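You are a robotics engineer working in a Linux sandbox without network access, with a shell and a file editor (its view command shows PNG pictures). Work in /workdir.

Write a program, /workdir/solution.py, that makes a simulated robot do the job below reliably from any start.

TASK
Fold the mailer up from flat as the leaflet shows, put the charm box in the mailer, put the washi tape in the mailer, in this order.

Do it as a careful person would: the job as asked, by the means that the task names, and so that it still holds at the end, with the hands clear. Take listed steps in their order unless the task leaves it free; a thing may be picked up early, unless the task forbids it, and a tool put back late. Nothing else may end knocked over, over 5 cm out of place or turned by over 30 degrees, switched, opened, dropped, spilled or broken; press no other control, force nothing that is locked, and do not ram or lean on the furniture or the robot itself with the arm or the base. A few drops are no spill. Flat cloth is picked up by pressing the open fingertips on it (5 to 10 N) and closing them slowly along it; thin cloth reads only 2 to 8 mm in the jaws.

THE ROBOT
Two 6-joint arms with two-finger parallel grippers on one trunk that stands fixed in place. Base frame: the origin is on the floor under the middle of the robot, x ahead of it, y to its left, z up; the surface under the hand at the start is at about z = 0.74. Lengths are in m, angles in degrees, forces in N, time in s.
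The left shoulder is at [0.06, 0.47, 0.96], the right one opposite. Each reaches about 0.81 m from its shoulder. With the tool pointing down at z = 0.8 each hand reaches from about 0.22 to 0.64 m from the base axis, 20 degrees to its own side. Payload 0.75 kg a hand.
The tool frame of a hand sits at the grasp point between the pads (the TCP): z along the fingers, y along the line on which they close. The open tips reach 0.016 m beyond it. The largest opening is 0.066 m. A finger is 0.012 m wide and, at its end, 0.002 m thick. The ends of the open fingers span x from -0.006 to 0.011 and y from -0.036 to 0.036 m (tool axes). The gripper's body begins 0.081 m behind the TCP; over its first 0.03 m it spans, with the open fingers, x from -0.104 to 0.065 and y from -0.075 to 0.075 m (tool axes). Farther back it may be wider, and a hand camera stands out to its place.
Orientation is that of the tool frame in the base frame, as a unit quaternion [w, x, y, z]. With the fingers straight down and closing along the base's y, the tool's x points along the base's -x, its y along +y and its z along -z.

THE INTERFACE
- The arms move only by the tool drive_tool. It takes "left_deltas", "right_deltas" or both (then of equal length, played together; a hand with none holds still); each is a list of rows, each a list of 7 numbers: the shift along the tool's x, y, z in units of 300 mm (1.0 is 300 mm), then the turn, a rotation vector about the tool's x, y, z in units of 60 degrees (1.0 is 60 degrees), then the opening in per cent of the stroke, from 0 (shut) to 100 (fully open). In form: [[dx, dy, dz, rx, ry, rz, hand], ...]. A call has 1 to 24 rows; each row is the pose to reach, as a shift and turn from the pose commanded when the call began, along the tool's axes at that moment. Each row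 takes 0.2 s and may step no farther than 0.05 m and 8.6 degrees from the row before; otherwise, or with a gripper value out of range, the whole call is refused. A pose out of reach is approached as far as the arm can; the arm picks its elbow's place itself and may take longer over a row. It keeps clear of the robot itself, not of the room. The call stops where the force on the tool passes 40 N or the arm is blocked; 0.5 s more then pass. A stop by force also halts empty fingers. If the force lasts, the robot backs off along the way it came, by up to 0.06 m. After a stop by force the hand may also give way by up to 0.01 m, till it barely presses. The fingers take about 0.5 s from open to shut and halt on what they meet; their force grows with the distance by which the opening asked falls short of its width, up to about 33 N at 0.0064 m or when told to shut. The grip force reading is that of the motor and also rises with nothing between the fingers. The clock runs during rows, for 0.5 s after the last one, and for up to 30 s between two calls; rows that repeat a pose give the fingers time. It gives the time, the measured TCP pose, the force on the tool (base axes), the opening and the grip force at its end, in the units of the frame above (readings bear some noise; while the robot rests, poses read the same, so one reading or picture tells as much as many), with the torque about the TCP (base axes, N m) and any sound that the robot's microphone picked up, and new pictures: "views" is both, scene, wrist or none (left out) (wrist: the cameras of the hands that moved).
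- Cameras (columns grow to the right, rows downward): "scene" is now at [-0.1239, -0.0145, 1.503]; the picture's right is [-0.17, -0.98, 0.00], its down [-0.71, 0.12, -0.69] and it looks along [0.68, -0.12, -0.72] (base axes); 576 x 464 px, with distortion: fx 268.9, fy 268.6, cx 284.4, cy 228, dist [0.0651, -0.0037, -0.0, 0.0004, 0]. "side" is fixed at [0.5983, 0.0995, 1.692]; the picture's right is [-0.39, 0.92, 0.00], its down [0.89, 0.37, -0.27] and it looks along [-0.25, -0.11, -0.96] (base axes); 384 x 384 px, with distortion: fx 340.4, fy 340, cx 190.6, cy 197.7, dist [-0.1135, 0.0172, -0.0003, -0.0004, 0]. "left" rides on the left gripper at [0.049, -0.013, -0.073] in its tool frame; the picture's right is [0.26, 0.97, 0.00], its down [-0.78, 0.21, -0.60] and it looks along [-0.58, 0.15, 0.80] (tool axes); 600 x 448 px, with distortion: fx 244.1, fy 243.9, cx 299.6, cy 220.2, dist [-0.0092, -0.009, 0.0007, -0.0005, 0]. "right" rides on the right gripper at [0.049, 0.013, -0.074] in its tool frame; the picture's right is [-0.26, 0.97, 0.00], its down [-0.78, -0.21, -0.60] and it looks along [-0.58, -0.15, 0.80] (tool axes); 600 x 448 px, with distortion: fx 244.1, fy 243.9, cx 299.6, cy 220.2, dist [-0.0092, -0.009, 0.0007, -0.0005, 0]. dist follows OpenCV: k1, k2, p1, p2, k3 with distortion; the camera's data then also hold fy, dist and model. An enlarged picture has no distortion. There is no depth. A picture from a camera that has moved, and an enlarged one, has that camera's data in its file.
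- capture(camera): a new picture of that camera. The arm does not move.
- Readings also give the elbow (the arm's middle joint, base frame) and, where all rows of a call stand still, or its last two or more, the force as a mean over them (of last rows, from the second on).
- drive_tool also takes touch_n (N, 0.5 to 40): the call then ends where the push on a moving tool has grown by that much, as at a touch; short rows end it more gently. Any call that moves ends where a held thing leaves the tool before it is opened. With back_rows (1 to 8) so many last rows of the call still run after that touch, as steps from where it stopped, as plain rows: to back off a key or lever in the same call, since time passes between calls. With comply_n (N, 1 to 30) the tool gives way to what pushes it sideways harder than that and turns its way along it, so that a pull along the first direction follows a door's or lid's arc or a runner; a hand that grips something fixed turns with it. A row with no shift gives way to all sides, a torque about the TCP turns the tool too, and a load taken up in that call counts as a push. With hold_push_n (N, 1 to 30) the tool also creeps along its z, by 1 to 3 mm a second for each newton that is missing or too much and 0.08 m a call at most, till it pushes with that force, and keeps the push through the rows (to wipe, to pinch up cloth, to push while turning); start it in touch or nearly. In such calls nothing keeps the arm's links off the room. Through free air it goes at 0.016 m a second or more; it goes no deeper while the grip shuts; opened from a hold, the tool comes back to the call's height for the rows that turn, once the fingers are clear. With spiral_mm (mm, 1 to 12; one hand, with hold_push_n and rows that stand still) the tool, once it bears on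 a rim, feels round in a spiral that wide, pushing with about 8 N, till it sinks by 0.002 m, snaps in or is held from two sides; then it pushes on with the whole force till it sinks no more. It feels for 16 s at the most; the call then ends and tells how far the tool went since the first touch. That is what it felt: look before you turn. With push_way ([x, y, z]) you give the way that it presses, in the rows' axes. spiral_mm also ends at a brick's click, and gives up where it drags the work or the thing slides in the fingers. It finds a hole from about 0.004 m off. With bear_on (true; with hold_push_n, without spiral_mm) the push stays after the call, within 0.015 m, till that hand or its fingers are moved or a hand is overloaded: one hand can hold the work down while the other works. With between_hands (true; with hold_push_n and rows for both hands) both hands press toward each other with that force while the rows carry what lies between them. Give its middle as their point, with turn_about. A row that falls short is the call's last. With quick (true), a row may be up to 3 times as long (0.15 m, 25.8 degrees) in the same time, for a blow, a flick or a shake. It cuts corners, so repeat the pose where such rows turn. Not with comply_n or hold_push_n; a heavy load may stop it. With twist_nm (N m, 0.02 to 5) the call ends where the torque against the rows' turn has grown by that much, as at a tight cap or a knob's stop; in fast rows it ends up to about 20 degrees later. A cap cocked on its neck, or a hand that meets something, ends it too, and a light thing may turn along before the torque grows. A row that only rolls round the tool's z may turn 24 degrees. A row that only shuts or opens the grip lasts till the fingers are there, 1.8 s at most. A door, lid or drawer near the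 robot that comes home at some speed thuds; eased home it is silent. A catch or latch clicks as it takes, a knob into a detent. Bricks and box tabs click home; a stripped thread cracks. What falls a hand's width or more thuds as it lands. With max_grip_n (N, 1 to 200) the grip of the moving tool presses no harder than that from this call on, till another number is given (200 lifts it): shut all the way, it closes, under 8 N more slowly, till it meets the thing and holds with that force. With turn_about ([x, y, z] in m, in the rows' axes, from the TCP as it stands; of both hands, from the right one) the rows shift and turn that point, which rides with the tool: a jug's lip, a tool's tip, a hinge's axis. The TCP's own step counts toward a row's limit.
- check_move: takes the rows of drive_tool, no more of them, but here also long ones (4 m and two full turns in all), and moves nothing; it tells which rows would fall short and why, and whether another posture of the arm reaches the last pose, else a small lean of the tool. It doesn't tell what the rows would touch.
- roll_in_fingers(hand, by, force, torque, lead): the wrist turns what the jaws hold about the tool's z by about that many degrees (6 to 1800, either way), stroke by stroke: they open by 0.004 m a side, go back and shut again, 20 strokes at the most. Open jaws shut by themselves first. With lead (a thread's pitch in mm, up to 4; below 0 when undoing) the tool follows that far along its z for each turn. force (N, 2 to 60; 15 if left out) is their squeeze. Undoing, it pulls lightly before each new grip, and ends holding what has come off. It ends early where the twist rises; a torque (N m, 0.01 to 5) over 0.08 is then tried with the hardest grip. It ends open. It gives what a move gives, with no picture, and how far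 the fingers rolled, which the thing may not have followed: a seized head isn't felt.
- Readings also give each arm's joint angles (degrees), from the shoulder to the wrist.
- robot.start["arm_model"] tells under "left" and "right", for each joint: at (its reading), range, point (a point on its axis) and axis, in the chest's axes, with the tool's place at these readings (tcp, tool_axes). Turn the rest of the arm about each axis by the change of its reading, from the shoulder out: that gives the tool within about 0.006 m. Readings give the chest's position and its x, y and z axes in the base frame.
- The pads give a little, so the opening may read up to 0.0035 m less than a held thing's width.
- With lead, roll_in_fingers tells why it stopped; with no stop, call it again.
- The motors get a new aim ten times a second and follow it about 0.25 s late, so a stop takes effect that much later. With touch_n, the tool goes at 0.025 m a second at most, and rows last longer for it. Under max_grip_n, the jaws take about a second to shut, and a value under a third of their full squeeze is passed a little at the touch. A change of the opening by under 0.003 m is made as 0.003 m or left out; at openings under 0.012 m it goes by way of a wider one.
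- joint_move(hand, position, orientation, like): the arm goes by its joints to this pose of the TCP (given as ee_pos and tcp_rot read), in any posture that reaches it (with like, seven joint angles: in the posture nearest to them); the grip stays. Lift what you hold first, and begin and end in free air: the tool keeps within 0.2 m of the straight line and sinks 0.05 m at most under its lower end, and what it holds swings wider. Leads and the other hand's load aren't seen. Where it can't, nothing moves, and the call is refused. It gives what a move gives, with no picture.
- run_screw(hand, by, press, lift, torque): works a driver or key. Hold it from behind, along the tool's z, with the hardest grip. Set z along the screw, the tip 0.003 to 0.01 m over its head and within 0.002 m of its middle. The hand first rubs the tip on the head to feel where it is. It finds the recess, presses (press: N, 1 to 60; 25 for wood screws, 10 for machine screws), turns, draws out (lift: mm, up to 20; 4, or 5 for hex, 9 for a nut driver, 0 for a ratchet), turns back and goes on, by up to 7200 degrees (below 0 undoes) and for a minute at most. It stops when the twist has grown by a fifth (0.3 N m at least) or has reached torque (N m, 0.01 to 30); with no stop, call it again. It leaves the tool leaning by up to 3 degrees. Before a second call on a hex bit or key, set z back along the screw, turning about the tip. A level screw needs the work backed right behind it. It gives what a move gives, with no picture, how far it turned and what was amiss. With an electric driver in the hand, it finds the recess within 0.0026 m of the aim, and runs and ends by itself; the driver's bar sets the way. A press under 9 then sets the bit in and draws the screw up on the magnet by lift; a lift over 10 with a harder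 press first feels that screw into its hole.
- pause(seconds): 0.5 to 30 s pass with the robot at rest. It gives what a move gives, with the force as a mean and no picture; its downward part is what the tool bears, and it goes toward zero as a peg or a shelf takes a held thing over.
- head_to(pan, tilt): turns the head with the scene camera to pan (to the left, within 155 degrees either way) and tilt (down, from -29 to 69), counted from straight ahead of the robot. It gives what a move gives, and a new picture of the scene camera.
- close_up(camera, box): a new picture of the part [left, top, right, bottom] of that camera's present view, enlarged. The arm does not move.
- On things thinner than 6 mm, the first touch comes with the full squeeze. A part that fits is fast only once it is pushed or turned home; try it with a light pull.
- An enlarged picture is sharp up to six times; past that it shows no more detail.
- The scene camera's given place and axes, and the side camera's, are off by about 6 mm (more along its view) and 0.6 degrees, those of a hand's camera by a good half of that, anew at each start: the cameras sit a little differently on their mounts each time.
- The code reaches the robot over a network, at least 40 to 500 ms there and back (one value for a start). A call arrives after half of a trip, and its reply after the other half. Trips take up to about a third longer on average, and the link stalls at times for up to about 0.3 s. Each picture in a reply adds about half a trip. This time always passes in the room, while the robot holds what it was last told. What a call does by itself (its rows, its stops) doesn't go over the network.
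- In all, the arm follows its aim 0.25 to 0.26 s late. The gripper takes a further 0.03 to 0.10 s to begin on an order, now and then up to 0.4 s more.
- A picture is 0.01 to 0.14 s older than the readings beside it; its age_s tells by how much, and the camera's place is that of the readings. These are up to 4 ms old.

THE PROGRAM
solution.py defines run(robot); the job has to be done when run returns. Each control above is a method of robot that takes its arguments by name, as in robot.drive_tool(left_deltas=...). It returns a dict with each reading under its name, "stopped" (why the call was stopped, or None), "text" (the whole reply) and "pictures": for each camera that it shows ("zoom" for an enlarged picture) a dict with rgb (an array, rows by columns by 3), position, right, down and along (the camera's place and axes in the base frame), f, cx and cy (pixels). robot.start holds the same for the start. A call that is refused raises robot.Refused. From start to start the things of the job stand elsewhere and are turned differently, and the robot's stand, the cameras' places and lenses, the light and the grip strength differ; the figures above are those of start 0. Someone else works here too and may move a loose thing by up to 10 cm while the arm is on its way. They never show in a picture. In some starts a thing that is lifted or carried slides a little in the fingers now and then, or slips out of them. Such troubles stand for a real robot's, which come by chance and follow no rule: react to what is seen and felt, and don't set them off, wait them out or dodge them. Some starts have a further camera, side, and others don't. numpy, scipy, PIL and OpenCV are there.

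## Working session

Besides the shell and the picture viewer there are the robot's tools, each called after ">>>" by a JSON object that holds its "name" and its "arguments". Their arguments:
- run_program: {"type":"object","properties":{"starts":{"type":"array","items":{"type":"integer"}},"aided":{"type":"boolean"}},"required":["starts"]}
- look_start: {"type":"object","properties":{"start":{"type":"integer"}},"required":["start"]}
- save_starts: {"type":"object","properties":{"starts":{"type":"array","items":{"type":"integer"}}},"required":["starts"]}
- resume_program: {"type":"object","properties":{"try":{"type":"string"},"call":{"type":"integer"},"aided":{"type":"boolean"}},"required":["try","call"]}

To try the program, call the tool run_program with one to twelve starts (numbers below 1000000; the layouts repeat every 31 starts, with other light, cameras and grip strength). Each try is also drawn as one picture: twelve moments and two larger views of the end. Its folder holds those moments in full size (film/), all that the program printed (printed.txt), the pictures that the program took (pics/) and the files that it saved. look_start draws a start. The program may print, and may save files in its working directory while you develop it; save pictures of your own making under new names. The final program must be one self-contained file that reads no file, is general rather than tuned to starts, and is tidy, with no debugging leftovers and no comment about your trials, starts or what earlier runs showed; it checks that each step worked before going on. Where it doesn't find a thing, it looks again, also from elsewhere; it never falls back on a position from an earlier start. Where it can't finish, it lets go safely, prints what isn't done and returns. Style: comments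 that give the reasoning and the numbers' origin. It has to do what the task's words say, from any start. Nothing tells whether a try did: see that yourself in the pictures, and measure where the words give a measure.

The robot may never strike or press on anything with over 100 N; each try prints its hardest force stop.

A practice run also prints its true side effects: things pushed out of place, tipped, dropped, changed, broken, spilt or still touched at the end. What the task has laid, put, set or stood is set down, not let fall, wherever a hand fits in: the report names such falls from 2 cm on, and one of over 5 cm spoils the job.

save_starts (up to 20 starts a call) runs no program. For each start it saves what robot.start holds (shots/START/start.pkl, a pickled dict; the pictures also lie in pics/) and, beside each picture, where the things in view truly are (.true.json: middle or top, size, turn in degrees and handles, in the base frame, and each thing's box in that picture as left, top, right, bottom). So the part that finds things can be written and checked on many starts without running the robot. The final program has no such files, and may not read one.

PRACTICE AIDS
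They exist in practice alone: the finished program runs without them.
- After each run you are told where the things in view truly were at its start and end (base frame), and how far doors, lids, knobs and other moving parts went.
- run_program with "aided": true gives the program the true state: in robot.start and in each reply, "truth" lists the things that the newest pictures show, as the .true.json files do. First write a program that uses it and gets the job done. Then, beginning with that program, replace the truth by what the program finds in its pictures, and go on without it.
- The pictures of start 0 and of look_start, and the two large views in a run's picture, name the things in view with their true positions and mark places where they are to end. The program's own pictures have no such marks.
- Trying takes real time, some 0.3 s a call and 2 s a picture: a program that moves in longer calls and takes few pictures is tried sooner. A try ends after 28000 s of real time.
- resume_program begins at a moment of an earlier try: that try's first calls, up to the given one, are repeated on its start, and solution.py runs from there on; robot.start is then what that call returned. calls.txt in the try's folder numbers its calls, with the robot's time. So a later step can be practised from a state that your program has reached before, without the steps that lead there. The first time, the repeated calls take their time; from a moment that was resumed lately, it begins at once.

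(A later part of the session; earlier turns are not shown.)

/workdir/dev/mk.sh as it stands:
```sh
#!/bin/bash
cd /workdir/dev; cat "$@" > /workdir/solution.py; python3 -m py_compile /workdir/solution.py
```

```bash
cd /workdir; ls; wc -l src/*.py; cat src/mk.sh; cat src/a_core.py
```

```text
__pycache__
dev
pics
runs
shots
show.py
solution.py
src
start0
  339 src/a_core.py
  198 src/b_see.py
   52 src/c_job0.py
  142 src/c_model.py
  109 src/d_things.py
   30 src/dry.py
  130 src/e_eyes.py
  262 src/f_fold.py
   96 src/g_pack.py
  174 src/h_job.py
    4 src/off.py
   18 src/truth.py
   17 src/z_cal.py
 1571 total
#!/bin/bash
cd /workdir/src; cat "$@" > /workdir/solution.py; python3 -m py_compile /workdir/solution.py
"""Fold a roll-end mailer up from its flat blank, then put the charm box and the washi tape in it.

The arms are soft and their joint readings are degrees off, so the program first calibrates
arms and cameras on the flat blank. It then follows the leaflet: long walls up, ears in, side
walls up and rolled over the ears till their tabs click into the floor. One hand holds the
floor down while the other folds. Before and after every fold a model of the mailer is fitted
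to a picture; a fold that has not taken is made again.

Lengths are in m, forces in N. Joint angles are in radians, all other angles in degrees.
"""
import re
from collections import Counter
from contextlib import suppress
from dataclasses import astuple, dataclass, replace
from functools import partial

import cv2
import numpy as np
from scipy.optimize import least_squares
from scipy.spatial import cKDTree

X, Y, Z = np.eye(3)
DEG = np.pi / 180
TABLE = 0.74            # height of the table top
TIP = 0.016             # the fingertips lie this far beyond the TCP
STROKE = 0.066          # widest opening
LEFT, RIGHT = 1, -1     # hands and ends of the mailer, by the sign of their y
BACK, FRONT = 1, -1     # long walls, by the sign of their x
HAND_NAME = {LEFT: "left", RIGHT: "right"}
WALL_NAME = {BACK: "back", FRONT: "front"}


class Blocked(Exception):
    """A move was stopped or fell short."""


class Moved(Exception):
    """A thing is no longer where it was seen."""


class GiveUp(Exception):
    """The job cannot be finished."""


# ---------------------------------------------------------------- geometry

def turn(vector):
    """Rotation matrix of a rotation vector (radians)."""
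    return cv2.Rodrigues(np.asarray(vector, float))[0]


def turn_of(matrix):
    """Rotation vector of a rotation matrix."""
    return cv2.Rodrigues(np.ascontiguousarray(matrix))[0].ravel()


def from_quaternion(quaternion):
    w, v = quaternion[0], np.array(quaternion[1:], float)
    return turn(v * 2 * np.arctan2(np.linalg.norm(v), w) / max(np.linalg.norm(v), 1e-12))


def polar(angle):
    return np.array([np.cos(angle * DEG), np.sin(angle * DEG)])


def length(vector):
    return float(np.linalg.norm(vector))


@dataclass
class Place:
    """A frame on the table top: z counts from the table, yaw from the base's x."""
    x: float = 0.0
    y: float = 0.0
    yaw: float = 0.0

    @property
    def axes(self):
        return turn(self.yaw * DEG * Z)

    def to_base(self, points):
        return np.asarray(points, float) @ self.axes.T + [self.x, self.y, TABLE]

    def from_base(self, points):
        return (np.asarray(points, float) - [self.x, self.y, TABLE]) @ self.axes

    def changed(self, name, by):
        return replace(self, **{name: getattr(self, name) + by})

    def towards(self, other, part):
        return Place(*(a + (b - a) * part for a, b in zip(astuple(self), astuple(other))))

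    def distance(self, other, radius=0.12):
        """How far a point at that radius can lie apart in the two frames."""
        return length([self.x - other.x, self.y - other.y]) + radius * abs(self.yaw - other.yaw) * DEG


DOWN = np.diag([-1.0, 1.0, -1.0])       # fingers straight down, closing along y


def jaws_along(hand, lean, pitch=0.0):
    """Tool axes with the jaws along y. The tips lean towards the middle and pitch towards +x."""
    return turn(-hand * lean * DEG * X) @ turn(-pitch * DEG * Y) @ DOWN


def jaws_across(hand, lean, pitch=0.0):
    """As jaws_along, but the jaws close along x, and the camera is on the outer side."""
    return turn(-pitch * DEG * Y) @ turn(-hand * lean * DEG * X) @ turn(-hand * 90 * DEG * Z) @ DOWN


# ---------------------------------------------------------------- arms

# Links and joint ranges as robot.start["arm_model"] gives them; its third joint is fixed.
UPPER_ARM, FOREARM, WRIST_TO_TCP = np.array([0.06, 0.0, 0.3]), 0.3, 0.1997
JOINT_LOW = DEG * np.array([-175, -104, 13, -175, -105, -175])
JOINT_HIGH = DEG * np.array([175, 70, 178, 175, 126, 175])
# How the joints follow their aim, fitted to commanded and measured poses: the sag per N m of
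# the arm's weight, the lag from friction, and the stiffness (N m per radian) against a push.
SAG = DEG * np.array([0, 0.14, 0.16, 0.6, 0.5, 0])
FRICTION = DEG * np.array([0.22, 0.75, 0.52, 0.25, 0.2, 0.35])
STIFFNESS = np.array([100, 220, 200, 15, 35, 12.0])


@dataclass
class Aim:
    """A waypoint for one hand, in the frame of the move."""
    tip: tuple                  # where the working fingertip is to be
    axes: np.ndarray            # tool axes
    gap: float = 0.0            # opening
    finger: int = 0             # the working finger, by the sign of its tool y; 0: between the tips
    push: tuple = (0, 0, 0)     # force that the fingertip is to exert there
    squeeze: bool = False       # shut the jaws on something as thick as gap
    swing: bool = False         # go by the joints, which keeps big turns clear of the wrist's limits


def lever(finger, gap):
    """The working fingertip in tool axes."""
    return np.array([0, finger * gap / 2, TIP])


class Arm:
    """Kinematics of one arm, and the difference between what is asked, read and true."""

    def __init__(self, hand, reply):
        self.hand, self.name = hand, HAND_NAME[hand]
        self.shoulder = np.array([0.06, 0.47 * hand, 0.96])
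        self.offset = np.zeros(6)       # true joint angles less their readings
        self.mount = np.zeros(6)        # true place of the hand's camera less the given one
        self.read(reply)
        self.settle()
        self.command = self.forward(self.reading)
        self.gap = self.asked_gap = min(self.opening, STROKE)

    def chain(self, q):
        """TCP, tool axes, and a point on and the direction of each joint's axis."""
        up = -self.hand * Z
        a = turn(q[0] * up)
        b = a @ turn(q[1] * Y)
        c = b @ turn(q[2] * Y)
        d = c @ turn(q[3] * up)
        e = d @ turn(q[4] * Y)
        tool = e @ turn(q[5] * up)
        elbow = self.shoulder + b @ UPPER_ARM
        wrist = elbow + c[:, 2] * FOREARM
        points = np.array([self.shoulder, self.shoulder, elbow, wrist, wrist, wrist])
        axes = np.array([up, b @ Y, c @ Y, d @ up, e @ Y, tool @ up])
        return wrist + tool[:, 2] * WRIST_TO_TCP, tool, points, axes

    def forward(self, q):
        return self.chain(q)[:2]

    def inverse(self, tcp, tool, near=None):
        """Joint angles with the elbow up, and the wrist bent forwards or else as in near."""
        reach = tcp - WRIST_TO_TCP * tool[:, 2] - self.shoulder
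        upper, kink = length(UPPER_ARM), np.arctan2(UPPER_ARM[0], UPPER_ARM[2])
        bend = np.arccos(np.clip((reach @ reach - upper ** 2 - FOREARM ** 2) / (2 * upper * FOREARM), -1, 1))
        tilt = np.arctan2(length(reach[:2]), reach[2]) - np.arctan2(
            FOREARM * np.sin(bend), upper + FOREARM * np.cos(bend))
        heading = np.arctan2(reach[1], reach[0])
        w = (turn(heading * Z) @ turn((tilt + bend) * Y)).T @ tool
        q = np.array([-self.hand * heading, tilt - kink, bend + kink,
                      -self.hand * np.arctan2(w[1, 2], w[0, 2]), np.arccos(np.clip(w[2, 2], -1, 1)),
                      -self.hand * np.arctan2(w[2, 1], -w[2, 0])])
        if near is None:
            return q
        flipped = q * [1, 1, 1, 1, -1, 1] + [0, 0, 0, np.pi, 0, np.pi]
        changes = [(option - near + np.pi) % (2 * np.pi) - np.pi for option in (q, flipped)]
        return near + min(changes, key=lambda change: np.abs(change).sum())

    def leeway(self, tip, tool):
        """By how many degrees the joints stay inside their ranges with the fingertips there."""
        q = self.inverse(tip - TIP * tool[:, 2], tool)
        # Near its straight position the wrist would have to whirl round, so it stays bent by 15 degrees.
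        return min(*(q - JOINT_LOW), *(JOINT_HIGH - q), q[4] - 15 * DEG) / DEG

    def sag(self, q):
        """How far the arm's own weight (three point masses, kg) bends each joint."""
        _, tool, points, axes = self.chain(q)
        shoulder, elbow, wrist = points[1:4]
        torque = np.zeros(6)
        for mass, centre, n in ((0.8, (shoulder + elbow) / 2, 2), (0.9, (elbow + wrist) / 2, 3),
                                (0.9, wrist + 0.07 * tool[:, 2], 6)):
            torque[:n] += (np.cross(centre - points[:n], -9.81 * mass * Z) * axes[:n]).sum(1)
        return SAG * torque

    def read(self, reply):
        coarse = DEG * np.delete(reply[self.name + "_joint angles"], 2)
        # The pose is given with more digits than the joint angles.
        self.reading = self.inverse(np.array(reply[self.name + "_ee_pos"], float),
                                    from_quaternion(reply[self.name + "_tcp_rot"]), coarse)
        self.opening = reply[self.name + "_finger_gap"]
        self.grip_force = reply[self.name + "_gripper_force"]

    def settle(self):
        """Take the arm's present posture for its aim, as the robot does after a stop."""
        self.q = self.reading + self.offset
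        self.command = self.forward(self.reading - self.sag(self.q))
        self.lag = np.zeros(6)
        self.push = np.zeros(3)

    def fingertip(self, finger=0):
        """Where the fingertip truly is."""
        tcp, tool = self.forward(self.reading + self.offset)
        return tcp + tool @ lever(finger, self.opening)

    def command_for(self, q, push, tip):
        """The pose to ask for so that the joints truly come to q while the tip pushes."""
        self.lag = np.clip(self.lag + (q - self.q) / (0.15 * DEG), -1, 1)
        self.q = q
        tcp, tool, points, axes = self.chain(q)
        torque = np.cross(axes, tcp + tool @ tip - points) @ push
        asked = q - self.offset - self.sag(q) + FRICTION * self.lag + torque / STIFFNESS
        return self.forward(np.clip(asked, JOINT_LOW + 0.002, JOINT_HIGH - 0.002))

    def leg(self, aim, place, step):
        """The way to an aim: the number of rows it needs, and a function that makes a row."""
        q0, push0, gap0 = self.q, self.push, self.gap
        tcp0, tool0 = self.forward(q0)
        tip0, tip1 = tcp0 + tool0 @ lever(aim.finger, gap0), place.to_base(aim.tip)
        tool1, push1 = place.axes @ aim.axes, place.axes @ np.array(aim.push, float)
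        q1 = self.inverse(tip1 - tool1 @ lever(aim.finger, aim.gap), tool1)
        twist = turn_of(tool0.T @ tool1)
        # A row makes at most 6 degrees, 4 N or 12 mm of opening, so that the arm keeps up.
        rows = max(length(tip1 - tip0) / step, length(twist) / (6 * DEG), length(push1 - push0) / 4,
                   abs(aim.gap - gap0) / 0.012, np.abs(q1 - q0).max() / (7 * DEG) * aim.swing)

        def row(part):
            self.gap = gap0 + (aim.gap - gap0) * part
            self.push = push0 + (push1 - push0) * part
            tip = lever(aim.finger, self.gap)
            if aim.swing:
                tcp, tool = self.forward(q0 + (q1 - q0) * part)
                tcp = tcp + Z * max(0, min(tip0[2], tip1[2]) - (tcp + tool @ tip)[2])   # no dip on the way
            else:
                tool = tool0 @ turn(twist * part)
                tcp = tip0 + (tip1 - tip0) * part - tool @ tip
            # Openings under 12 mm go by way of wider ones, so none is asked for on the way.
            self.asked_gap = 0.0 if aim.squeeze else max(self.gap, min(aim.gap, 0.012)) * (aim.gap > 0)
            return (*self.command_for(self.inverse(tcp, tool, self.q), self.push, tip), self.asked_gap)

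        return rows, row


class Rig:
    """Both arms: turns lists of waypoints into drive_tool calls."""

    def __init__(self, robot):
        self.robot = robot
        self.arms = {hand: Arm(hand, robot.start) for hand in (LEFT, RIGHT)}
        self.heard = ""

    def note(self, reply):
        for arm in self.arms.values():
            if arm.name + "_ee_pos" in reply:
                arm.read(reply)
        self.heard += str(reply.get("heard", ""))
        return reply

    def move(self, place, paths, step=0.025, wait=0, carrying=False, **options):
        """Take each hand through its waypoints, in step with the other; wait adds rows at rest."""
        rows = {hand: [] for hand in paths}
        for i in range(max(map(len, paths.values()))):
            legs = {hand: self.arms[hand].leg(path[min(i, len(path) - 1)], place, step)
                    for hand, path in paths.items()}
            count = max(1, int(np.ceil(max(need for need, _ in legs.values()) - 1e-6)))
            for hand, (_, row) in legs.items():
                rows[hand] += [row(k / count) for k in range(1, count + 1)]
        return self.play({hand: part + part[-1:] * wait for hand, part in rows.items()}, carrying, options)

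    def within_limits(self, rows):
        """Add rows where a step would pass the interface's 0.05 m or 8.6 degrees."""
        last = {hand: self.arms[hand].command for hand in rows}
        result = {hand: [] for hand in rows}
        for row in zip(*rows.values()):
            steps = {hand: (tcp - last[hand][0], turn_of(last[hand][1].T @ tool), gap)
                     for hand, (tcp, tool, gap) in zip(rows, row)}
            count = int(np.ceil(max(max(length(shift) / 0.048, length(twist) / (8.3 * DEG), 1)
                                    for shift, twist, _ in steps.values())))
            for hand, (shift, twist, gap) in steps.items():
                tcp, tool = last[hand]
                result[hand] += [(tcp + shift * k / count, tool @ turn(twist * k / count), gap)
                                 for k in range(1, count + 1)]
                last[hand] = result[hand][-1][:2]
        return result

    def play(self, rows, carrying, options):
        """Send the rows, 24 to a call. Pictures, if asked for, come with the last call."""
        views = options.pop("views", "none")
        resumed = 0
        while True:
            rows = self.within_limits(rows)
            count = len(next(iter(rows.values())))
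            deltas = {}
            for hand, part in rows.items():
                arm = self.arms[hand]
                tcp0, tool0 = arm.command
                deltas[arm.name + "_deltas"] = [
                    np.r_[tool0.T @ (tcp - tcp0) / 0.3, turn_of(tool0.T @ tool) / (60 * DEG),
                          np.clip(100 * gap / STROKE, 0, 100)].tolist() for tcp, tool, gap in part[:24]]
                arm.command = part[:24][-1][:2]
            reply = self.note(self.robot.drive_tool(**deltas, **options, views=views if count <= 24 else "none"))
            stop = reply["stopped"] or ""
            if "held thing" in stop and not carrying and resumed < 6:
                # Card that swings out from between the fingers counts as a lost load: go on from there.
                resumed += 1
                done = int(re.search(r"row (\d+)", stop).group(1)) - 1
                rows = {hand: rows[hand][done:] if hand in rows else [(*arm.command, arm.asked_gap)] * (count - done)
                        for hand, arm in self.arms.items()}
                for arm in self.arms.values():
                    arm.command = arm.forward(arm.reading - arm.sag(arm.q))
            elif stop or "out of reach" in reply["text"]:
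                for hand in self.arms if stop else rows:
                    self.arms[hand].settle()
                raise Blocked(stop or "a pose was out of reach")
            elif count > 24:
                rows = {hand: part[24:] for hand, part in rows.items()}
            else:
                return reply
```

```bash
cd /workdir; cat src/b_see.py
```

```text
# ---------------------------------------------------------------- pictures

class View:
    """A picture without distortion, and where its camera truly was."""

    def __init__(self, picture, error, arm=None):
        self.lens = np.array([[picture["f"], 0, picture["cx"]],
                              [0, picture.get("fy", picture["f"]), picture["cy"]], [0, 0, 1.0]])
        rgb = np.ascontiguousarray(picture["rgb"], np.uint8)
        if picture.get("dist") is not None:
            rgb = cv2.undistort(rgb, self.lens, np.array(picture["dist"], float))
        self.rgb = cv2.GaussianBlur(rgb.astype(np.float32), (0, 0), 0.7)
        self.size = np.array(rgb.shape[1::-1])
        red, green, blue = self.rgb.transpose(2, 0, 1)
        self.brightness = (red + green + blue) / 3
        # In any light this is about 0.4 on the card, 0 on the robot and -0.15 on the table.
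        self.teal = (green + blue - 2 * red) / (3 * self.brightness + 20)
        self.arm, self.reading = arm, arm and arm.reading
        tcp, tool = arm.forward(arm.reading) if arm else (np.zeros(3), np.eye(3))
        self.given_origin = tool.T @ (np.array(picture["position"], float) - tcp)
        self.given_axes = tool.T @ np.column_stack([picture["right"], picture["down"], picture["along"]])
        self.locate(error)

    def locate(self, error):
        """Place the camera, given the shift and turn by which it sits off on its mount."""
        self.tcp, self.tool = self.arm.forward(self.reading + self.arm.offset) if self.arm else (0, np.eye(3))
        self.origin = self.tcp + self.tool @ (self.given_origin + error[:3])
        self.axes = self.tool @ turn(error[3:]) @ self.given_axes

    def project(self, points):
        seen = (np.asarray(points) - self.origin) @ self.axes @ self.lens.T
        return seen[..., :2] / np.maximum(seen[..., 2:], 1e-3)

    def on_level(self, pixels, height):
        """The points that these pixels show at that height over the table, and their depths."""
        rays = np.c_[pixels, np.ones(len(pixels))] @ np.linalg.inv(self.lens).T @ self.axes.T
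        depth = (TABLE + height - self.origin[2]) / np.minimum(rays[:, 2], -0.02)
        return self.origin + rays * depth[:, None], depth

    def robot_mask(self):
        """The robot: a fifth as bright as the table, colourless, and broader than a card's edge."""
        dark = (self.brightness < 0.45 * np.percentile(self.brightness, 85)) & (self.teal < 0.15)
        return without_slivers(dark, 5)

    def tint(self):
        """How much bluer and how much greener than the bare table each pixel is (log ratios to red)."""
        logs = np.log(cv2.GaussianBlur(self.rgb, (0, 0), 1) + 4)
        tint = logs[..., [2, 1]] - logs[..., :1]
        rows, columns = np.nonzero((self.teal < 0.05) & ~grow(self.robot_mask(), 3))
        x, y, _ = self.on_level(np.c_[columns, rows], 0)[0].T
        on_table = (np.abs(x - 0.48) < 0.2) & (np.abs(y) < 0.55)
        if on_table.sum() > 1000:
            rows, columns = rows[on_table], columns[on_table]
        return (tint - np.median(tint[rows, columns], axis=0)).transpose(2, 0, 1)

    def card_border(self, place, count):
        """Points, finer than a pixel, where the flat blank ends other than behind the robot."""
        _, labels = cv2.connectedComponents((self.teal > 0.25).astype(np.uint8))
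        rows, columns = np.nonzero(labels)
        at = np.abs(place.from_base(self.on_level(np.c_[columns, rows], CARD)[0]))
        # Patches that lie mostly beside the blank are the leaflet's drawings.
        on_blank = np.bincount(labels[rows, columns], np.where((at[:, 0] < 0.135) & (at[:, 1] < 0.25), 1, -2), 1) > 0
        usable = grow(on_blank[labels], 3) & ~grow(self.robot_mask(), 4)
        level = self.teal - 0.08        # a pixel that is half card and half table
        points = []
        for dx, dy in ((1, 0), (0, 1)):
            here, there = level[:-1, :-1], level[dy:level.shape[0] - 1 + dy, dx:level.shape[1] - 1 + dx]
            row, column = np.nonzero((here * there < 0) & usable[:-1, :-1])
            part = here[row, column] / (here[row, column] - there[row, column])
            points.append(np.c_[column + dx * part, row + dy * part])
        points = np.vstack(points)
        return points[np.linspace(0, len(points) - 1, min(count, len(points))).astype(int)]


def grow(mask, pixels):
    return cv2.dilate(mask.astype(np.uint8), np.ones((2 * pixels + 1,) * 2)) > 0


def without_slivers(mask, pixels):
    return cv2.morphologyEx(mask.astype(np.uint8), cv2.MORPH_OPEN, np.ones((pixels, pixels))) > 0


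def fine_pixels(pixels):
    """Pixel positions in sixteenths, as OpenCV draws them with shift=4."""
    return np.round(16 * np.clip(pixels, -1e5, 1e5)).astype(np.int32)


# ---------------------------------------------------------------- the blank

# Measured in enlarged pictures. The mailer's frame sits in the middle of its floor, with x
# towards the back wall and y towards the left end.
CARD = 0.003            # thickness
WALL_CREASE = 0.0665    # x of the creases of the long walls
WALL_HEIGHT = 0.0625
EAR_CREASE = 0.1048     # y of the creases of the ears
EAR_LENGTH = 0.0627
SIDE_CREASE = 0.1083    # y of the creases of the side walls
OUTER, RIM, INNER = 0.063, 0.0067, 0.0612   # the three panels of a side wall, from the floor out
# A quarter of the flat blank's outline, and one of the floor's slots.
QUARTER = np.array([(0.129, 0), (0.129, 0.1058), (0.127, 0.1075), (0.1248, 0.1422), (0.1113, 0.1675), (0.073, 0.1675),
                    (0.0697, 0.1645), (0.0694, 0.107), (0.0682, 0.107), (0.068, 0.1727), (0.064, 0.1727),
                    (0.061, 0.2392), (0, 0.2392)])
SLOT = np.array([(0.021, 0.1002), (0.021, 0.1043), (0.049, 0.1043), (0.049, 0.1002), (0.021, 0.1002)])
OUTLINE = cKDTree(np.vstack([np.linspace(a, b, 2 + int(length(b - a) / 0.0003))
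                             for line in (QUARTER, SLOT) for a, b in zip(line, line[1:])]))
# The corner of an open finger that the hand's camera sees against the background (tool axes).
FINGER_CORNER = np.array([0.007, 0.0328, TIP])


def outline_misfit(view, border, place, scale=1.0):
    """How many pixels each border point lies off the outline of the flat blank."""
    points, depth = view.on_level(border, CARD)
    return OUTLINE.query(scale * np.abs(place.from_base(points)[:, :2]))[0] / depth * view.lens[0, 0]


def teal_patch(view):
    """Middle and turn of the biggest teal patch, taken to lie flat; None where there is none."""
    count, labels, stats, _ = cv2.connectedComponentsWithStats((view.teal > 0.15).astype(np.uint8))
    if count < 2:
        return None
    rows, columns = np.nonzero(labels == 1 + np.argmax(stats[1:, cv2.CC_STAT_AREA]))
    points, depth = view.on_level(np.c_[columns, rows], CARD)
    area = depth ** 3       # of a pixel on the table, up to a factor
    spread = np.cov(points[:, :2].T, aweights=area)
    return Place(*np.average(points[:, :2], axis=0, weights=area),
                 np.arctan2(-2 * spread[0, 1], spread[1, 1] - spread[0, 0]) / 2 / DEG)


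def find_blank(view):
    """Place of the flat blank, or None where the teal patch has not its outline."""
    guess = teal_patch(view)
    if guess is None:
        return None
    border = view.card_border(guess, 600)

    def misfit(x):      # the scale is free, as a camera not yet calibrated may be off along its view
        return outline_misfit(view, border, Place(*x[:3]), x[3])

    x = [guess.x, guess.y, guess.yaw, 1]
    for pixels in (6, 2):
        x = least_squares(misfit, x, loss="cauchy", f_scale=pixels, x_scale=[0.01, 0.01, 3, 0.02]).x
    return Place(*x[:3]) if np.mean(misfit(x) < 3) > 0.35 and abs(x[3] - 1) < 0.08 else None


def finger_corners(views):
    """The pixels of the two finger corners: only the fingers are dark in every picture of a hand."""
    view = views[0]
    brightest = np.max([v.brightness for v in views], axis=0)
    rows, columns = np.nonzero(brightest < 0.5 * np.percentile(brightest, 75))
    dark = np.c_[columns, rows]
    corners = []
    for finger in (-1, 1):
        corner = FINGER_CORNER * [1, finger, 1]
        tip, root = view.project(view.tcp + np.array([corner, corner + [0, 0.017 * finger, -0.026]]) @ view.tool.T)
        near = dark[np.linalg.norm(dark - tip, axis=1) < 40]
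        corners.append(near[np.argmax(near @ (tip - root))] if len(near) else tip)
    return np.array(corners, float)


def calibrate(hand_views, scene_view, place):
    """Fit joint offsets, camera mounts and the blank's place to pictures of the flat blank.

    Sets the arms' values. Returns the scene camera's error, the place, and for each picture
    the share of its border that lies on the outline.
    """
    arms = [views[0].arm for views in hand_views]
    corners = [finger_corners(views) for views in hand_views]
    every = [view for views in hand_views for view in views] + [scene_view]
    borders = [view.card_border(place, 150 if view.arm else 600) for view in every]
    # The spread of the errors as the robot's data give it: joints, hand camera, scene camera.
    spread = np.r_[np.tile(np.repeat([2.5 * DEG, 0.003, 0.35 * DEG], [6, 3, 3]), 2), np.repeat([0.006, 0.6 * DEG], 3),
                   0.05, 0.05, 10]

    def misfits(x):
        x = x * spread
        for arm, values in zip(arms, x[:24].reshape(2, 2, 6)):
            arm.offset, arm.mount = values
        for view in every:
            view.locate(view.arm.mount if view.arm else x[24:30])
        at = Place(place.x + x[30], place.y + x[31], place.yaw + x[32])
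        return [outline_misfit(view, border, at) for view, border in zip(every, borders)], x[24:30], at

    def residuals(x, scale):
        # Points far off the outline (the leaflet's drawings) count little. A picture's points
        # share that posture's error of about 1.5 pixels, so together they count as a few.
        terms = [scale * np.sqrt(np.log1p((misfit / scale) ** 2)) * 0.2 for misfit in misfits(x)[0]]
        for (view, *_), seen in zip(hand_views, corners):
            due = view.project(view.tcp + FINGER_CORNER * [[1, -1, 1], [1, 1, 1]] @ view.tool.T)
            terms.append((due - seen).ravel() / 1.5)
        return np.concatenate(terms + [x])

    x = np.zeros(len(spread))
    for scale in (30, 10, 3):
        x = least_squares(residuals, x, args=(scale,), diff_step=None, ftol=1e-4, max_nfev=25).x
    misfit, scene_error, place = misfits(x)
    return scene_error, place, [np.mean(m < 4) if len(m) else 0.0 for m in misfit]
```

```bash
cd /workdir; cat src/c_model.py src/d_things.py
```

```text
# ---------------------------------------------------------------- the mailer, folded in part

# The creases, with the range (degrees, up and inwards) in which each is looked for. A side
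# wall's "curl" is the sum of its two upper creases: 180 when it is rolled over the ears.
CREASES = {**{("wall", side): (0, 130) for side in (BACK, FRONT)},
           **{("ear", side, end): (-90, 150) for side in (BACK, FRONT) for end in (LEFT, RIGHT)},
           **{("side", end): (0, 100) for end in (LEFT, RIGHT)},
           **{("curl", end): (0, 185) for end in (LEFT, RIGHT)}}


def slab(outline, creased):
    """A panel: its lower and upper face, and which edges are cut rather than creased."""
    faces = np.array([[(x, y, z) for x, y in outline] for z in (0, CARD)])
    return faces, [i for i in range(len(outline)) if i not in creased]


def strip(x0, y0, x1, y1, creased):
    return slab([(-x0, y0), (x0, y0), (x1, y1), (-x1, y1)], creased)


# The panels of the back wall and the left end; the others are their mirror images.
FLOOR_PANEL = strip(WALL_CREASE, -SIDE_CREASE, WALL_CREASE, SIDE_CREASE, (0, 1, 2, 3))
WALL_PANEL = slab([(WALL_CREASE, -EAR_CREASE), (WALL_CREASE, EAR_CREASE), (0.129, EAR_CREASE), (0.129, -EAR_CREASE)],
                  (0, 1, 3))
EAR_PANEL = slab([(0.0694, EAR_CREASE), (0.127, EAR_CREASE), *QUARTER[3:7]], (0,))
OUTER_PANEL = strip(0.068, SIDE_CREASE, 0.068, SIDE_CREASE + OUTER, (0, 2))
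RIM_PANEL = strip(0.064, SIDE_CREASE + OUTER, 0.064, SIDE_CREASE + OUTER + RIM, (0, 2))
INNER_PANEL = strip(0.064, SIDE_CREASE + OUTER + RIM, 0.061, SIDE_CREASE + OUTER + RIM + INNER, (0,))


def about_wall_crease(points, angle):
    """Points that ride on the back wall, when that is folded up by this angle."""
    pivot = np.array([WALL_CREASE, 0, CARD / 2])
    return (np.asarray(points) - pivot) @ turn(angle * DEG * Y) + pivot


def about_cross_crease(points, y, angle):
    """Points beyond a crease across the left end, when that is folded up by this angle."""
    pivot = np.array([0, y, CARD / 2])
    return (np.asarray(points) - pivot) @ turn(-angle * DEG * X) + pivot


def on_ear(points, wall, ear):
    return about_wall_crease(about_cross_crease(points, EAR_CREASE, ear), wall)


def on_side_wall(points, *angles):
    """Points of the outer panel, the rim or the inner panel, by the number of angles given."""
    for y, angle in reversed(list(zip(np.cumsum([SIDE_CREASE, OUTER, RIM]), angles))):
        points = about_cross_crease(points, y, angle)
    return points


@dataclass
class Mailer:
    place: Place
    folds: dict         # the angle of each crease
    radius = 0.14

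    def panels(self):
        """Faces and cut edges of all panels, in the mailer's frame."""
        result = [FLOOR_PANEL]
        for side in (BACK, FRONT):
            wall = self.folds["wall", side]
            result.append((about_wall_crease(WALL_PANEL[0], wall) * [side, 1, 1], WALL_PANEL[1]))
            for end in (LEFT, RIGHT):
                result.append((on_ear(EAR_PANEL[0], wall, self.folds["ear", side, end]) * [side, end, 1], EAR_PANEL[1]))
        for end in (LEFT, RIGHT):
            angles = [self.folds["side", end]] + [self.folds["curl", end] / 2] * 2
            for n, (faces, cuts) in enumerate((OUTER_PANEL, RIM_PANEL, INNER_PANEL), 1):
                result.append((on_side_wall(faces, *angles[:n]) * [1, end, 1], cuts))
        return result

    def changed(self, name, by):
        """A copy with one coordinate of the place, or one crease, changed by that much."""
        if name in self.folds:
            return self.folded({name: float(np.clip(self.folds[name] + by, *CREASES[name]))})
        return Mailer(self.place.changed(name, by), self.folds)

    def folded(self, folds):
        return Mailer(self.place, {**self.folds, **folds})


def drawn(panels, place, view):
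    """Which pixels show teal faces. The cameras look down, so high panels are drawn last."""
    mask = np.zeros(view.size[::-1], np.uint8)
    axes, eye = place.axes, place.from_base(view.origin)
    for faces, cuts in sorted(panels, key=lambda panel: panel[0][..., 2].max()):
        pixels = fine_pixels(view.project(faces @ axes.T + [place.x, place.y, TABLE]))
        for i in cuts:
            j = (i + 1) % faces.shape[1]
            cv2.fillConvexPoly(mask, pixels[[0, 0, 1, 1], [i, j, j, i]], 0, shift=4)
        upper_is_seen = (eye - faces[0, 0]) @ (faces[1, 0] - faces[0, 0]) > 0
        cv2.fillConvexPoly(mask, pixels[int(upper_is_seen)], 1, shift=4)
    return mask


def climb(score, model, creases=(), sizes=(8, 3, 1)):
    """Change place and creases, in steps of so many mm, for as long as the score grows."""
    best = score(model)
    for size in sizes:
        steps = {"x": 0.001 * size, "y": 0.001 * size, "yaw": 0.001 * size / model.radius / DEG,
                 **dict.fromkeys(creases, 2 * size)}
        better = True
        while better:
            better = False
            for name, step in steps.items():
                for trial in (model.changed(name, step), model.changed(name, -step)):
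                    value = score(trial)
                    if value > best:
                        model, best, better = trial, value, True
                        break
    return model


def fit_mailer(views, guesses, creases=()):
    """The mailer that covers the most teal and the least table, and the share that stays wrong.

    The best guess has its place fitted, and these creases are tried through their whole range.
    """
    evidence = [(np.clip((view.teal - 0.08) / 0.15, -1, 1) * ~view.robot_mask()).astype(np.float32) for view in views]

    def cover(mailer):
        panels = mailer.panels()
        return sum(seen.ravel() @ drawn(panels, mailer.place, view).ravel() for view, seen in zip(views, evidence))

    def score(mailer):      # a crease that the pictures tell little about stays as it was guessed
        return cover(mailer) - 2 * sum(abs(mailer.folds[crease] - guess.folds[crease]) for crease in creases)

    mailer = guess = max((climb(cover, guess, sizes=(24, 8, 3, 1)) for guess in guesses), key=cover)
    for sizes in ((3, 1), (1, 0.4)):
        for crease in creases:
            changes = np.r_[0, np.arange(*CREASES[crease], 6) - mailer.folds[crease]]
            mailer = max((mailer.changed(crease, by) for by in changes), key=score)
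        mailer = climb(score, mailer, creases, sizes)
    mask, seen = drawn(mailer.panels(), mailer.place, views[0]) > 0, evidence[0]
    _, patches = cv2.connectedComponents((seen > 0).astype(np.uint8))
    card = np.isin(patches, patches[mask & (seen > 0)])
    wrong = without_slivers((card & ~mask) | (mask & (seen < 0)), 4)
    return mailer, wrong.sum() / max((card & mask).sum(), 1)


# ---------------------------------------------------------------- the things to pack

@dataclass(frozen=True)
class Kind:
    """Size and colour of a thing, measured in enlarged pictures."""
    name: str
    width: float
    thickness: float
    is_round: bool
    coloured: float     # how much of its thickness, from the top, differs from the table in tint
    tint: tuple         # how much bluer and greener than the table that part is


CHARM_BOX = Kind("charm box", 0.05, 0.026, False, 0.012, (0.14, 0.04))      # the lid is cream
WASHI_TAPE = Kind("washi tape", 0.044, 0.02, True, 0.02, (-0.7, -0.03))     # yellow


@dataclass
class Thing:
    """A thing that lies flat or, after a fall, stands on its edge with its faces towards its y."""
    kind: Kind
    place: Place
    on_edge: bool = False
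    radius = 0.03

    @property
    def height(self):
        return self.kind.width if self.on_edge else self.kind.thickness

    @property
    def grip_width(self):
        return self.kind.thickness if self.on_edge else self.kind.width

    def changed(self, name, by):
        return replace(self, place=self.place.changed(name, by))

    def drawn(self, view, whole=False):
        """Which pixels show its coloured part, or the whole of it."""
        kind = self.kind
        rim = polar(np.arange(0, 360, 15)).T if kind.is_round else np.array([(1, 1), (1, -1), (-1, -1), (-1, 1)])
        depth = kind.thickness if whole or self.on_edge else kind.coloured
        points = np.array([(*corner, kind.thickness / 2 - down) for corner in rim * kind.width / 2 for down in (0, depth)])
        points = self.place.to_base((points[:, [0, 2, 1]] if self.on_edge else points) + Z * self.height / 2)
        mask = np.zeros(view.size[::-1], np.uint8)
        return cv2.fillConvexPoly(mask, cv2.convexHull(fine_pixels(view.project(points))), 1, shift=4)


def bare_or_card(view, bluer, greener):
    """The bare table's tint varies by about 0.03, in shade by twice that."""
    return ((np.abs(bluer) < 0.1) & (np.abs(greener) < 0.08)) | grow(view.teal > 0.2, 3)


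def find_thing(view, kind, near=None):
    """The patch of the thing's colour that is most like its outline; None where there is none."""
    bluer, greener = view.tint()
    robot = grow(view.robot_mask() & (bluer > -0.25), 3)        # the tape's inside is dark too, but yellow
    strength = np.where(robot | (view.teal > 0.08) | (np.abs(greener - kind.tint[1]) > 0.15), 0, bluer / kind.tint[0])
    ground = bare_or_card(view, bluer, greener) & ~robot
    best, found = 0.75, None
    # Shade shifts the tints a little, so patches are cut out at several levels.
    for level in (0.45, 0.25, 0.7):
        coloured = without_slivers(cv2.morphologyEx((strength > level).astype(np.uint8), cv2.MORPH_CLOSE, np.ones((3, 3))), 3)
        for contour in cv2.findContours(coloured.astype(np.uint8), cv2.RETR_EXTERNAL, cv2.CHAIN_APPROX_NONE)[0]:
            x, y, _ = view.on_level(contour[:, 0].mean(0, keepdims=True), kind.thickness * 0.6)[0][0]
            if len(contour) < 40 or not (0.15 < x < 0.78 and abs(y) < 0.7) or near and near.distance(Place(x, y), 0) > 0.13:
                continue
            patch = cv2.drawContours(np.zeros(coloured.shape, np.uint8), [contour], 0, 1, cv2.FILLED) > 0
            patch &= ~robot
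            if not 0.5 < patch.sum() / max(Thing(kind, Place(x, y)).drawn(view).sum(), 1) < 2:
                continue
            # It must stand out from what is round it, and that must be table or mailer.
            band = grow(patch, 8) & ~grow(patch, 4)
            if ground[band].mean() < 0.4 or np.median(strength[patch]) - np.median(strength[band & ground]) < 0.5:
                continue
            evidence = np.where(patch, 1, np.where(robot, 0, -1)).astype(np.float32).ravel()

            def score(thing):
                return evidence @ thing.drawn(view).ravel()

            for on_edge in (False, True):
                thing = max((Thing(kind, Place(x, y, yaw), on_edge) for yaw in range(-90, 90, 15)), key=score)
                thing = climb(score, thing, sizes=(4, 1.5, 0.5))
                likeness = score(thing) / patch.sum() - 0.06 * on_edge      # lying flat is far likelier
                if likeness > best:
                    best, found = likeness, thing
    return found


class Room:
    """Where the table is bare, but for the mailer and the movable things, in a scene picture."""
    CELL = 0.004

    def __init__(self, view, movable):
        bare = bare_or_card(view, *view.tint())
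        for thing in movable:
            bare |= grow(thing.drawn(view, whole=True), 4)
        self.x, self.y = np.meshgrid(np.arange(0.2, 0.72, self.CELL), np.arange(-0.62, 0.62, self.CELL), indexing="ij")
        pixels = view.project(np.dstack([self.x, self.y, np.full_like(self.x, TABLE)])).astype(np.float32)
        # Slivers are marks on the table. What is out of view counts as taken.
        taken = cv2.remap(without_slivers(~bare, 4).astype(np.uint8), pixels, None, cv2.INTER_NEAREST, borderValue=1)
        self.clearance = self.CELL * cv2.distanceTransform(1 - taken, cv2.DIST_L2, 5)

    def around(self, points):
        """How far these points are from the nearest obstacle or edge."""
        cells = np.round((np.asarray(points)[..., :2] - [self.x[0, 0], self.y[0, 0]]) / self.CELL).astype(int)
        cells = np.clip(cells, 0, np.array(self.x.shape) - 1)
        return self.clearance[cells[..., 0], cells[..., 1]]
```

```bash
cd /workdir; cat src/e_eyes.py; cat src/truth.py; cat src/z_cal.py
```

```text
# ---------------------------------------------------------------- looking

BASE = Place()
HOVER = 0.1     # fingertips at this height pass over standing walls
# Postures for the calibration pictures, spread like those of the folds: the fingertips' x and
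# outward y from the blank's middle, their height, and the hand's turn. Inner and outer ones
# alternate, so that with the right hand one step ahead the two stay apart.
SURVEY = [(-0.05, 0.21, 0.16, jaws_along, 25, 0), (-0.06, 0.12, 0.10, jaws_along, 10, 10),
          (-0.07, 0.21, 0.10, jaws_along, 40, 5), (-0.02, 0.10, 0.09, jaws_along, 35, 5),
          (-0.07, 0.22, 0.09, jaws_along, 5, 0), (0.03, 0.14, 0.10, jaws_along, 45, -10),
          (0.04, 0.21, 0.09, jaws_across, 0, 10), (0.06, 0.13, 0.10, jaws_across, 25, -12),
          (0.00, 0.20, 0.18, jaws_across, 5, 0), (0.00, 0.10, 0.09, jaws_across, 15, 0),
          (-0.06, 0.20, 0.10, jaws_across, 25, 8), (-0.04, 0.13, 0.12, jaws_across, 10, -10)]


class Eyes:
    """Takes the pictures, and keeps what they last showed of the mailer."""

    def __init__(self, rig):
        self.rig = rig
        self.scene_error = np.zeros(6)
        self.mailer = None
        # The head stays like this from here on, so that one correction serves all its pictures.
        self.scene = View(rig.note(rig.robot.head_to(pan=0, tilt=55))["pictures"]["scene"], self.scene_error)

    def zoom(self, middle, half_x, half_y):
        """An enlarged scene picture of the table round that place."""
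        corners = self.scene.project([(middle.x + x, middle.y + y, TABLE)
                                      for x in (-half_x, half_x) for y in (-half_y, half_y)])
        low, high = np.clip([corners.min(0), corners.max(0)], 0, self.scene.size - 1).astype(int)
        reply = self.rig.note(self.rig.robot.close_up(camera="scene", box=np.r_[low, high].tolist()))
        return View(reply["pictures"]["zoom"], self.scene_error)

    def from_hands(self, place, paths):
        """Move the hands and take their cameras' pictures there."""
        pictures = self.rig.move(place, paths, step=0.04, wait=1, views="wrist")["pictures"]
        return [View(pictures[arm.name], arm.mount, arm) for arm in map(self.rig.arms.get, paths)]

    def raise_hands(self, x=0.4, y=0.25):
        """Both hands so high that the scene camera sees the table under them."""
        self.rig.move(BASE, {hand: [Aim((x, y * hand, 0.27), jaws_along(hand, 10), STROKE, swing=True)]
                             for hand in (LEFT, RIGHT)}, step=0.04)

    def overview(self):
        return self.zoom(Place(0.45, 0), 0.3, 0.5)

    def see_blank(self):
        """A scene picture of the flat blank, and its place."""
        for x, y in ((0.4, 0.25), (0.35, 0.45), (0.3, 0.2)):
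            self.raise_hands(x, y)
            place = teal_patch(self.overview())
            view = place and self.zoom(place, 0.24, 0.3)
            place = view and find_blank(view)
            if place:
                return view, place
        raise GiveUp("no flat mailer is to be seen")

    def calibrate(self):
        """Correct arms and cameras by pictures of the blank, which must lie still meanwhile."""
        for _ in range(3):
            view, place = self.see_blank()
            middle = Place(np.clip(place.x, 0.42, 0.46), np.clip(place.y, -0.04, 0.04))
            pairs = []
            for i in range(len(SURVEY)):
                paths = {}
                for hand in (LEFT, RIGHT):
                    x, y, z, jaws, lean, pitch = SURVEY[(i + (hand == RIGHT)) % len(SURVEY)]
                    paths[hand] = [Aim((x, y * hand, z), jaws(hand, lean, pitch), STROKE, swing=True)]
                pairs.append(self.from_hands(middle, paths))
            error, place, shares = calibrate(list(zip(*pairs)), view, place)
            if np.percentile(shares, 10) > 0.7:
                self.scene_error = error
                self.scene.locate(error)
                self.mailer = Mailer(place, dict.fromkeys(CREASES, 0.0))
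                for arm in self.rig.arms.values():
                    arm.settle()
                return
            for arm in self.rig.arms.values():
                arm.offset, arm.mount = np.zeros(6), np.zeros(6)
        raise GiveUp("the pictures of the flat mailer do not agree")

    def look(self, outcomes=()):
        """Fit the mailer anew. Each outcome gives angles that the creases worked on may now have.

        From the head a lying and a standing long wall look much alike, so the hands look
        along the mailer from both ends as well.
        """
        creases = list(dict.fromkeys(crease for outcome in outcomes for crease in outcome))
        guesses = [self.mailer] + [self.mailer.folded(outcome) for outcome in outcomes]
        for attempt in range(4):
            place = self.mailer.place
            station = Place(np.clip(place.x, 0.36, 0.52), np.clip(place.y, -0.1, 0.1), np.clip(place.yaw, -15, 15))
            views = self.from_hands(station, {
                hand: [Aim((0, 0.2 * hand, 0.14 + 0.02 * attempt), jaws_across(hand, 20, 10), swing=True)]
                for hand in (LEFT, RIGHT)})
            self.mailer, wrong = fit_mailer([self.zoom(place, 0.17, 0.27)] + views, guesses, creases)
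            if wrong < 0.02 and self.mailer.place.distance(place) < 0.06:
                return
            guesses = [Mailer(self.mailer.place, guess.folds) for guess in guesses] + [self.mailer]
            if wrong >= 0.02:
                creases = list(CREASES)
        if wrong > 0.1:
            raise GiveUp("the mailer's shape cannot be made out")

    def confirm(self):
        """A last glance before the hands touch the mailer, as someone may have moved it."""
        place = self.mailer.place
        seen, _ = fit_mailer([self.zoom(place, 0.17, 0.27)], [self.mailer])
        if seen.place.distance(place) > 0.006:
            raise Moved("the mailer has been moved")

    def find(self, kind):
        """Search the table for a thing, with the hands in other places each time."""
        for x, y in ((0.4, 0.25), (0.35, 0.45), (0.3, 0.2)):
            self.raise_hands(x, y)
            for middle, half_y in ((Place(0.45, 0), 0.5), (Place(0.45, 0.35), 0.3), (Place(0.45, -0.35), 0.3)):
                thing = find_thing(self.zoom(middle, 0.3, half_y), kind)
                thing = thing and find_thing(self.zoom(thing.place, 0.15, 0.2), kind, thing.place)
                if thing:
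                    return thing
        for hand in (LEFT, RIGHT):
            for x, y in ((0.35, 0.4), (0.55, 0.4), (0.5, 0.1)):
                aim = Aim((x, y * hand, 0.18), jaws_along(hand, 15, 10), STROKE, swing=True)
                thing = find_thing(self.from_hands(BASE, {hand: [aim]})[0], kind)
                if thing:
                    return thing
            self.raise_hands()
        raise GiveUp(f"the {kind.name} is not to be seen")
def true_frame(truth):
    T={t['name']:t for t in truth}; A=[];B=[]
    for n,t in T.items():
        if 'pivot' in t and n.endswith(('outer wall','k wall','t wall')):
            A.append(complex(.0665*(('back' in n)-('front' in n)),.1083*(('left' in n)-('right' in n)))); B.append(complex(*t['pivot'][:2]))
    A.append(0);B.append(complex(*T['mailer']['centre'][:2]))
    A,B=np.array(A),np.array(B); w=np.sum((B-B.mean())*np.conj(A-A.mean())); w/=max(abs(w),1e-9); c=B.mean()-w*A.mean()
    return c,np.degrees(np.angle(w))
def true_place(truth):
    c,a=true_frame(truth); return Place(c.real,c.imag,(a+90)%180-90)
def true_folds(truth):
    k=1 if abs(true_frame(truth)[1])<90 else -1; N={t['name'][7:]:t['now'] for t in truth if 'now' in t}; F={}; nan=float('nan')
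    for s,sn in ((k,'back'),(-k,'front')):
        F['wall',s]=N.get(sn+' wall',nan)
        for e,en in ((k,'left'),(-k,'right')):
            F['ear',s,e]=N.get(f'{en} {sn} ear',nan); F['side',e]=N.get(en+' outer wall',nan); F['curl',e]=N.get(en+' wall top',nan)+N.get(en+' inner wall',nan)
    return F
def fstr(F): return ' '.join(('|' if i in(2,6) else '')+f'{F[c]:4.0f}' for i,c in enumerate(CREASES))
import pickle
class Tap:
    def __init__(s,robot): s.r=robot; s.start=robot.start; s.Refused=robot.Refused; s.log=[('start',{},robot.start)]
    def __getattr__(s,name):
        def f(**k):
            r=getattr(s.r,name)(**k); s.log.append((name,k,r)); return r
        return f
def run(robot):
    t=Tap(robot)
    try:
        j=Job(t); j.raise_hands(); view,place=j.see_blank(); print(place)
        j.zoom((.2,.7),(.2,.55)); j.zoom((.2,.7),(-.55,-.2))
        j.survey(SURVEY,place)
        low=[(x+.02,y-.01,.05,jw,l*.8,p*.5) for x,y,z,jw,l,p in SURVEY[::-1]]
        j.survey(low[::1][1:9],place)
        j.raise_hands(); view,place=j.see_blank(); print(place)
    finally: pickle.dump(t.log,open('log.pkl','wb'))
```

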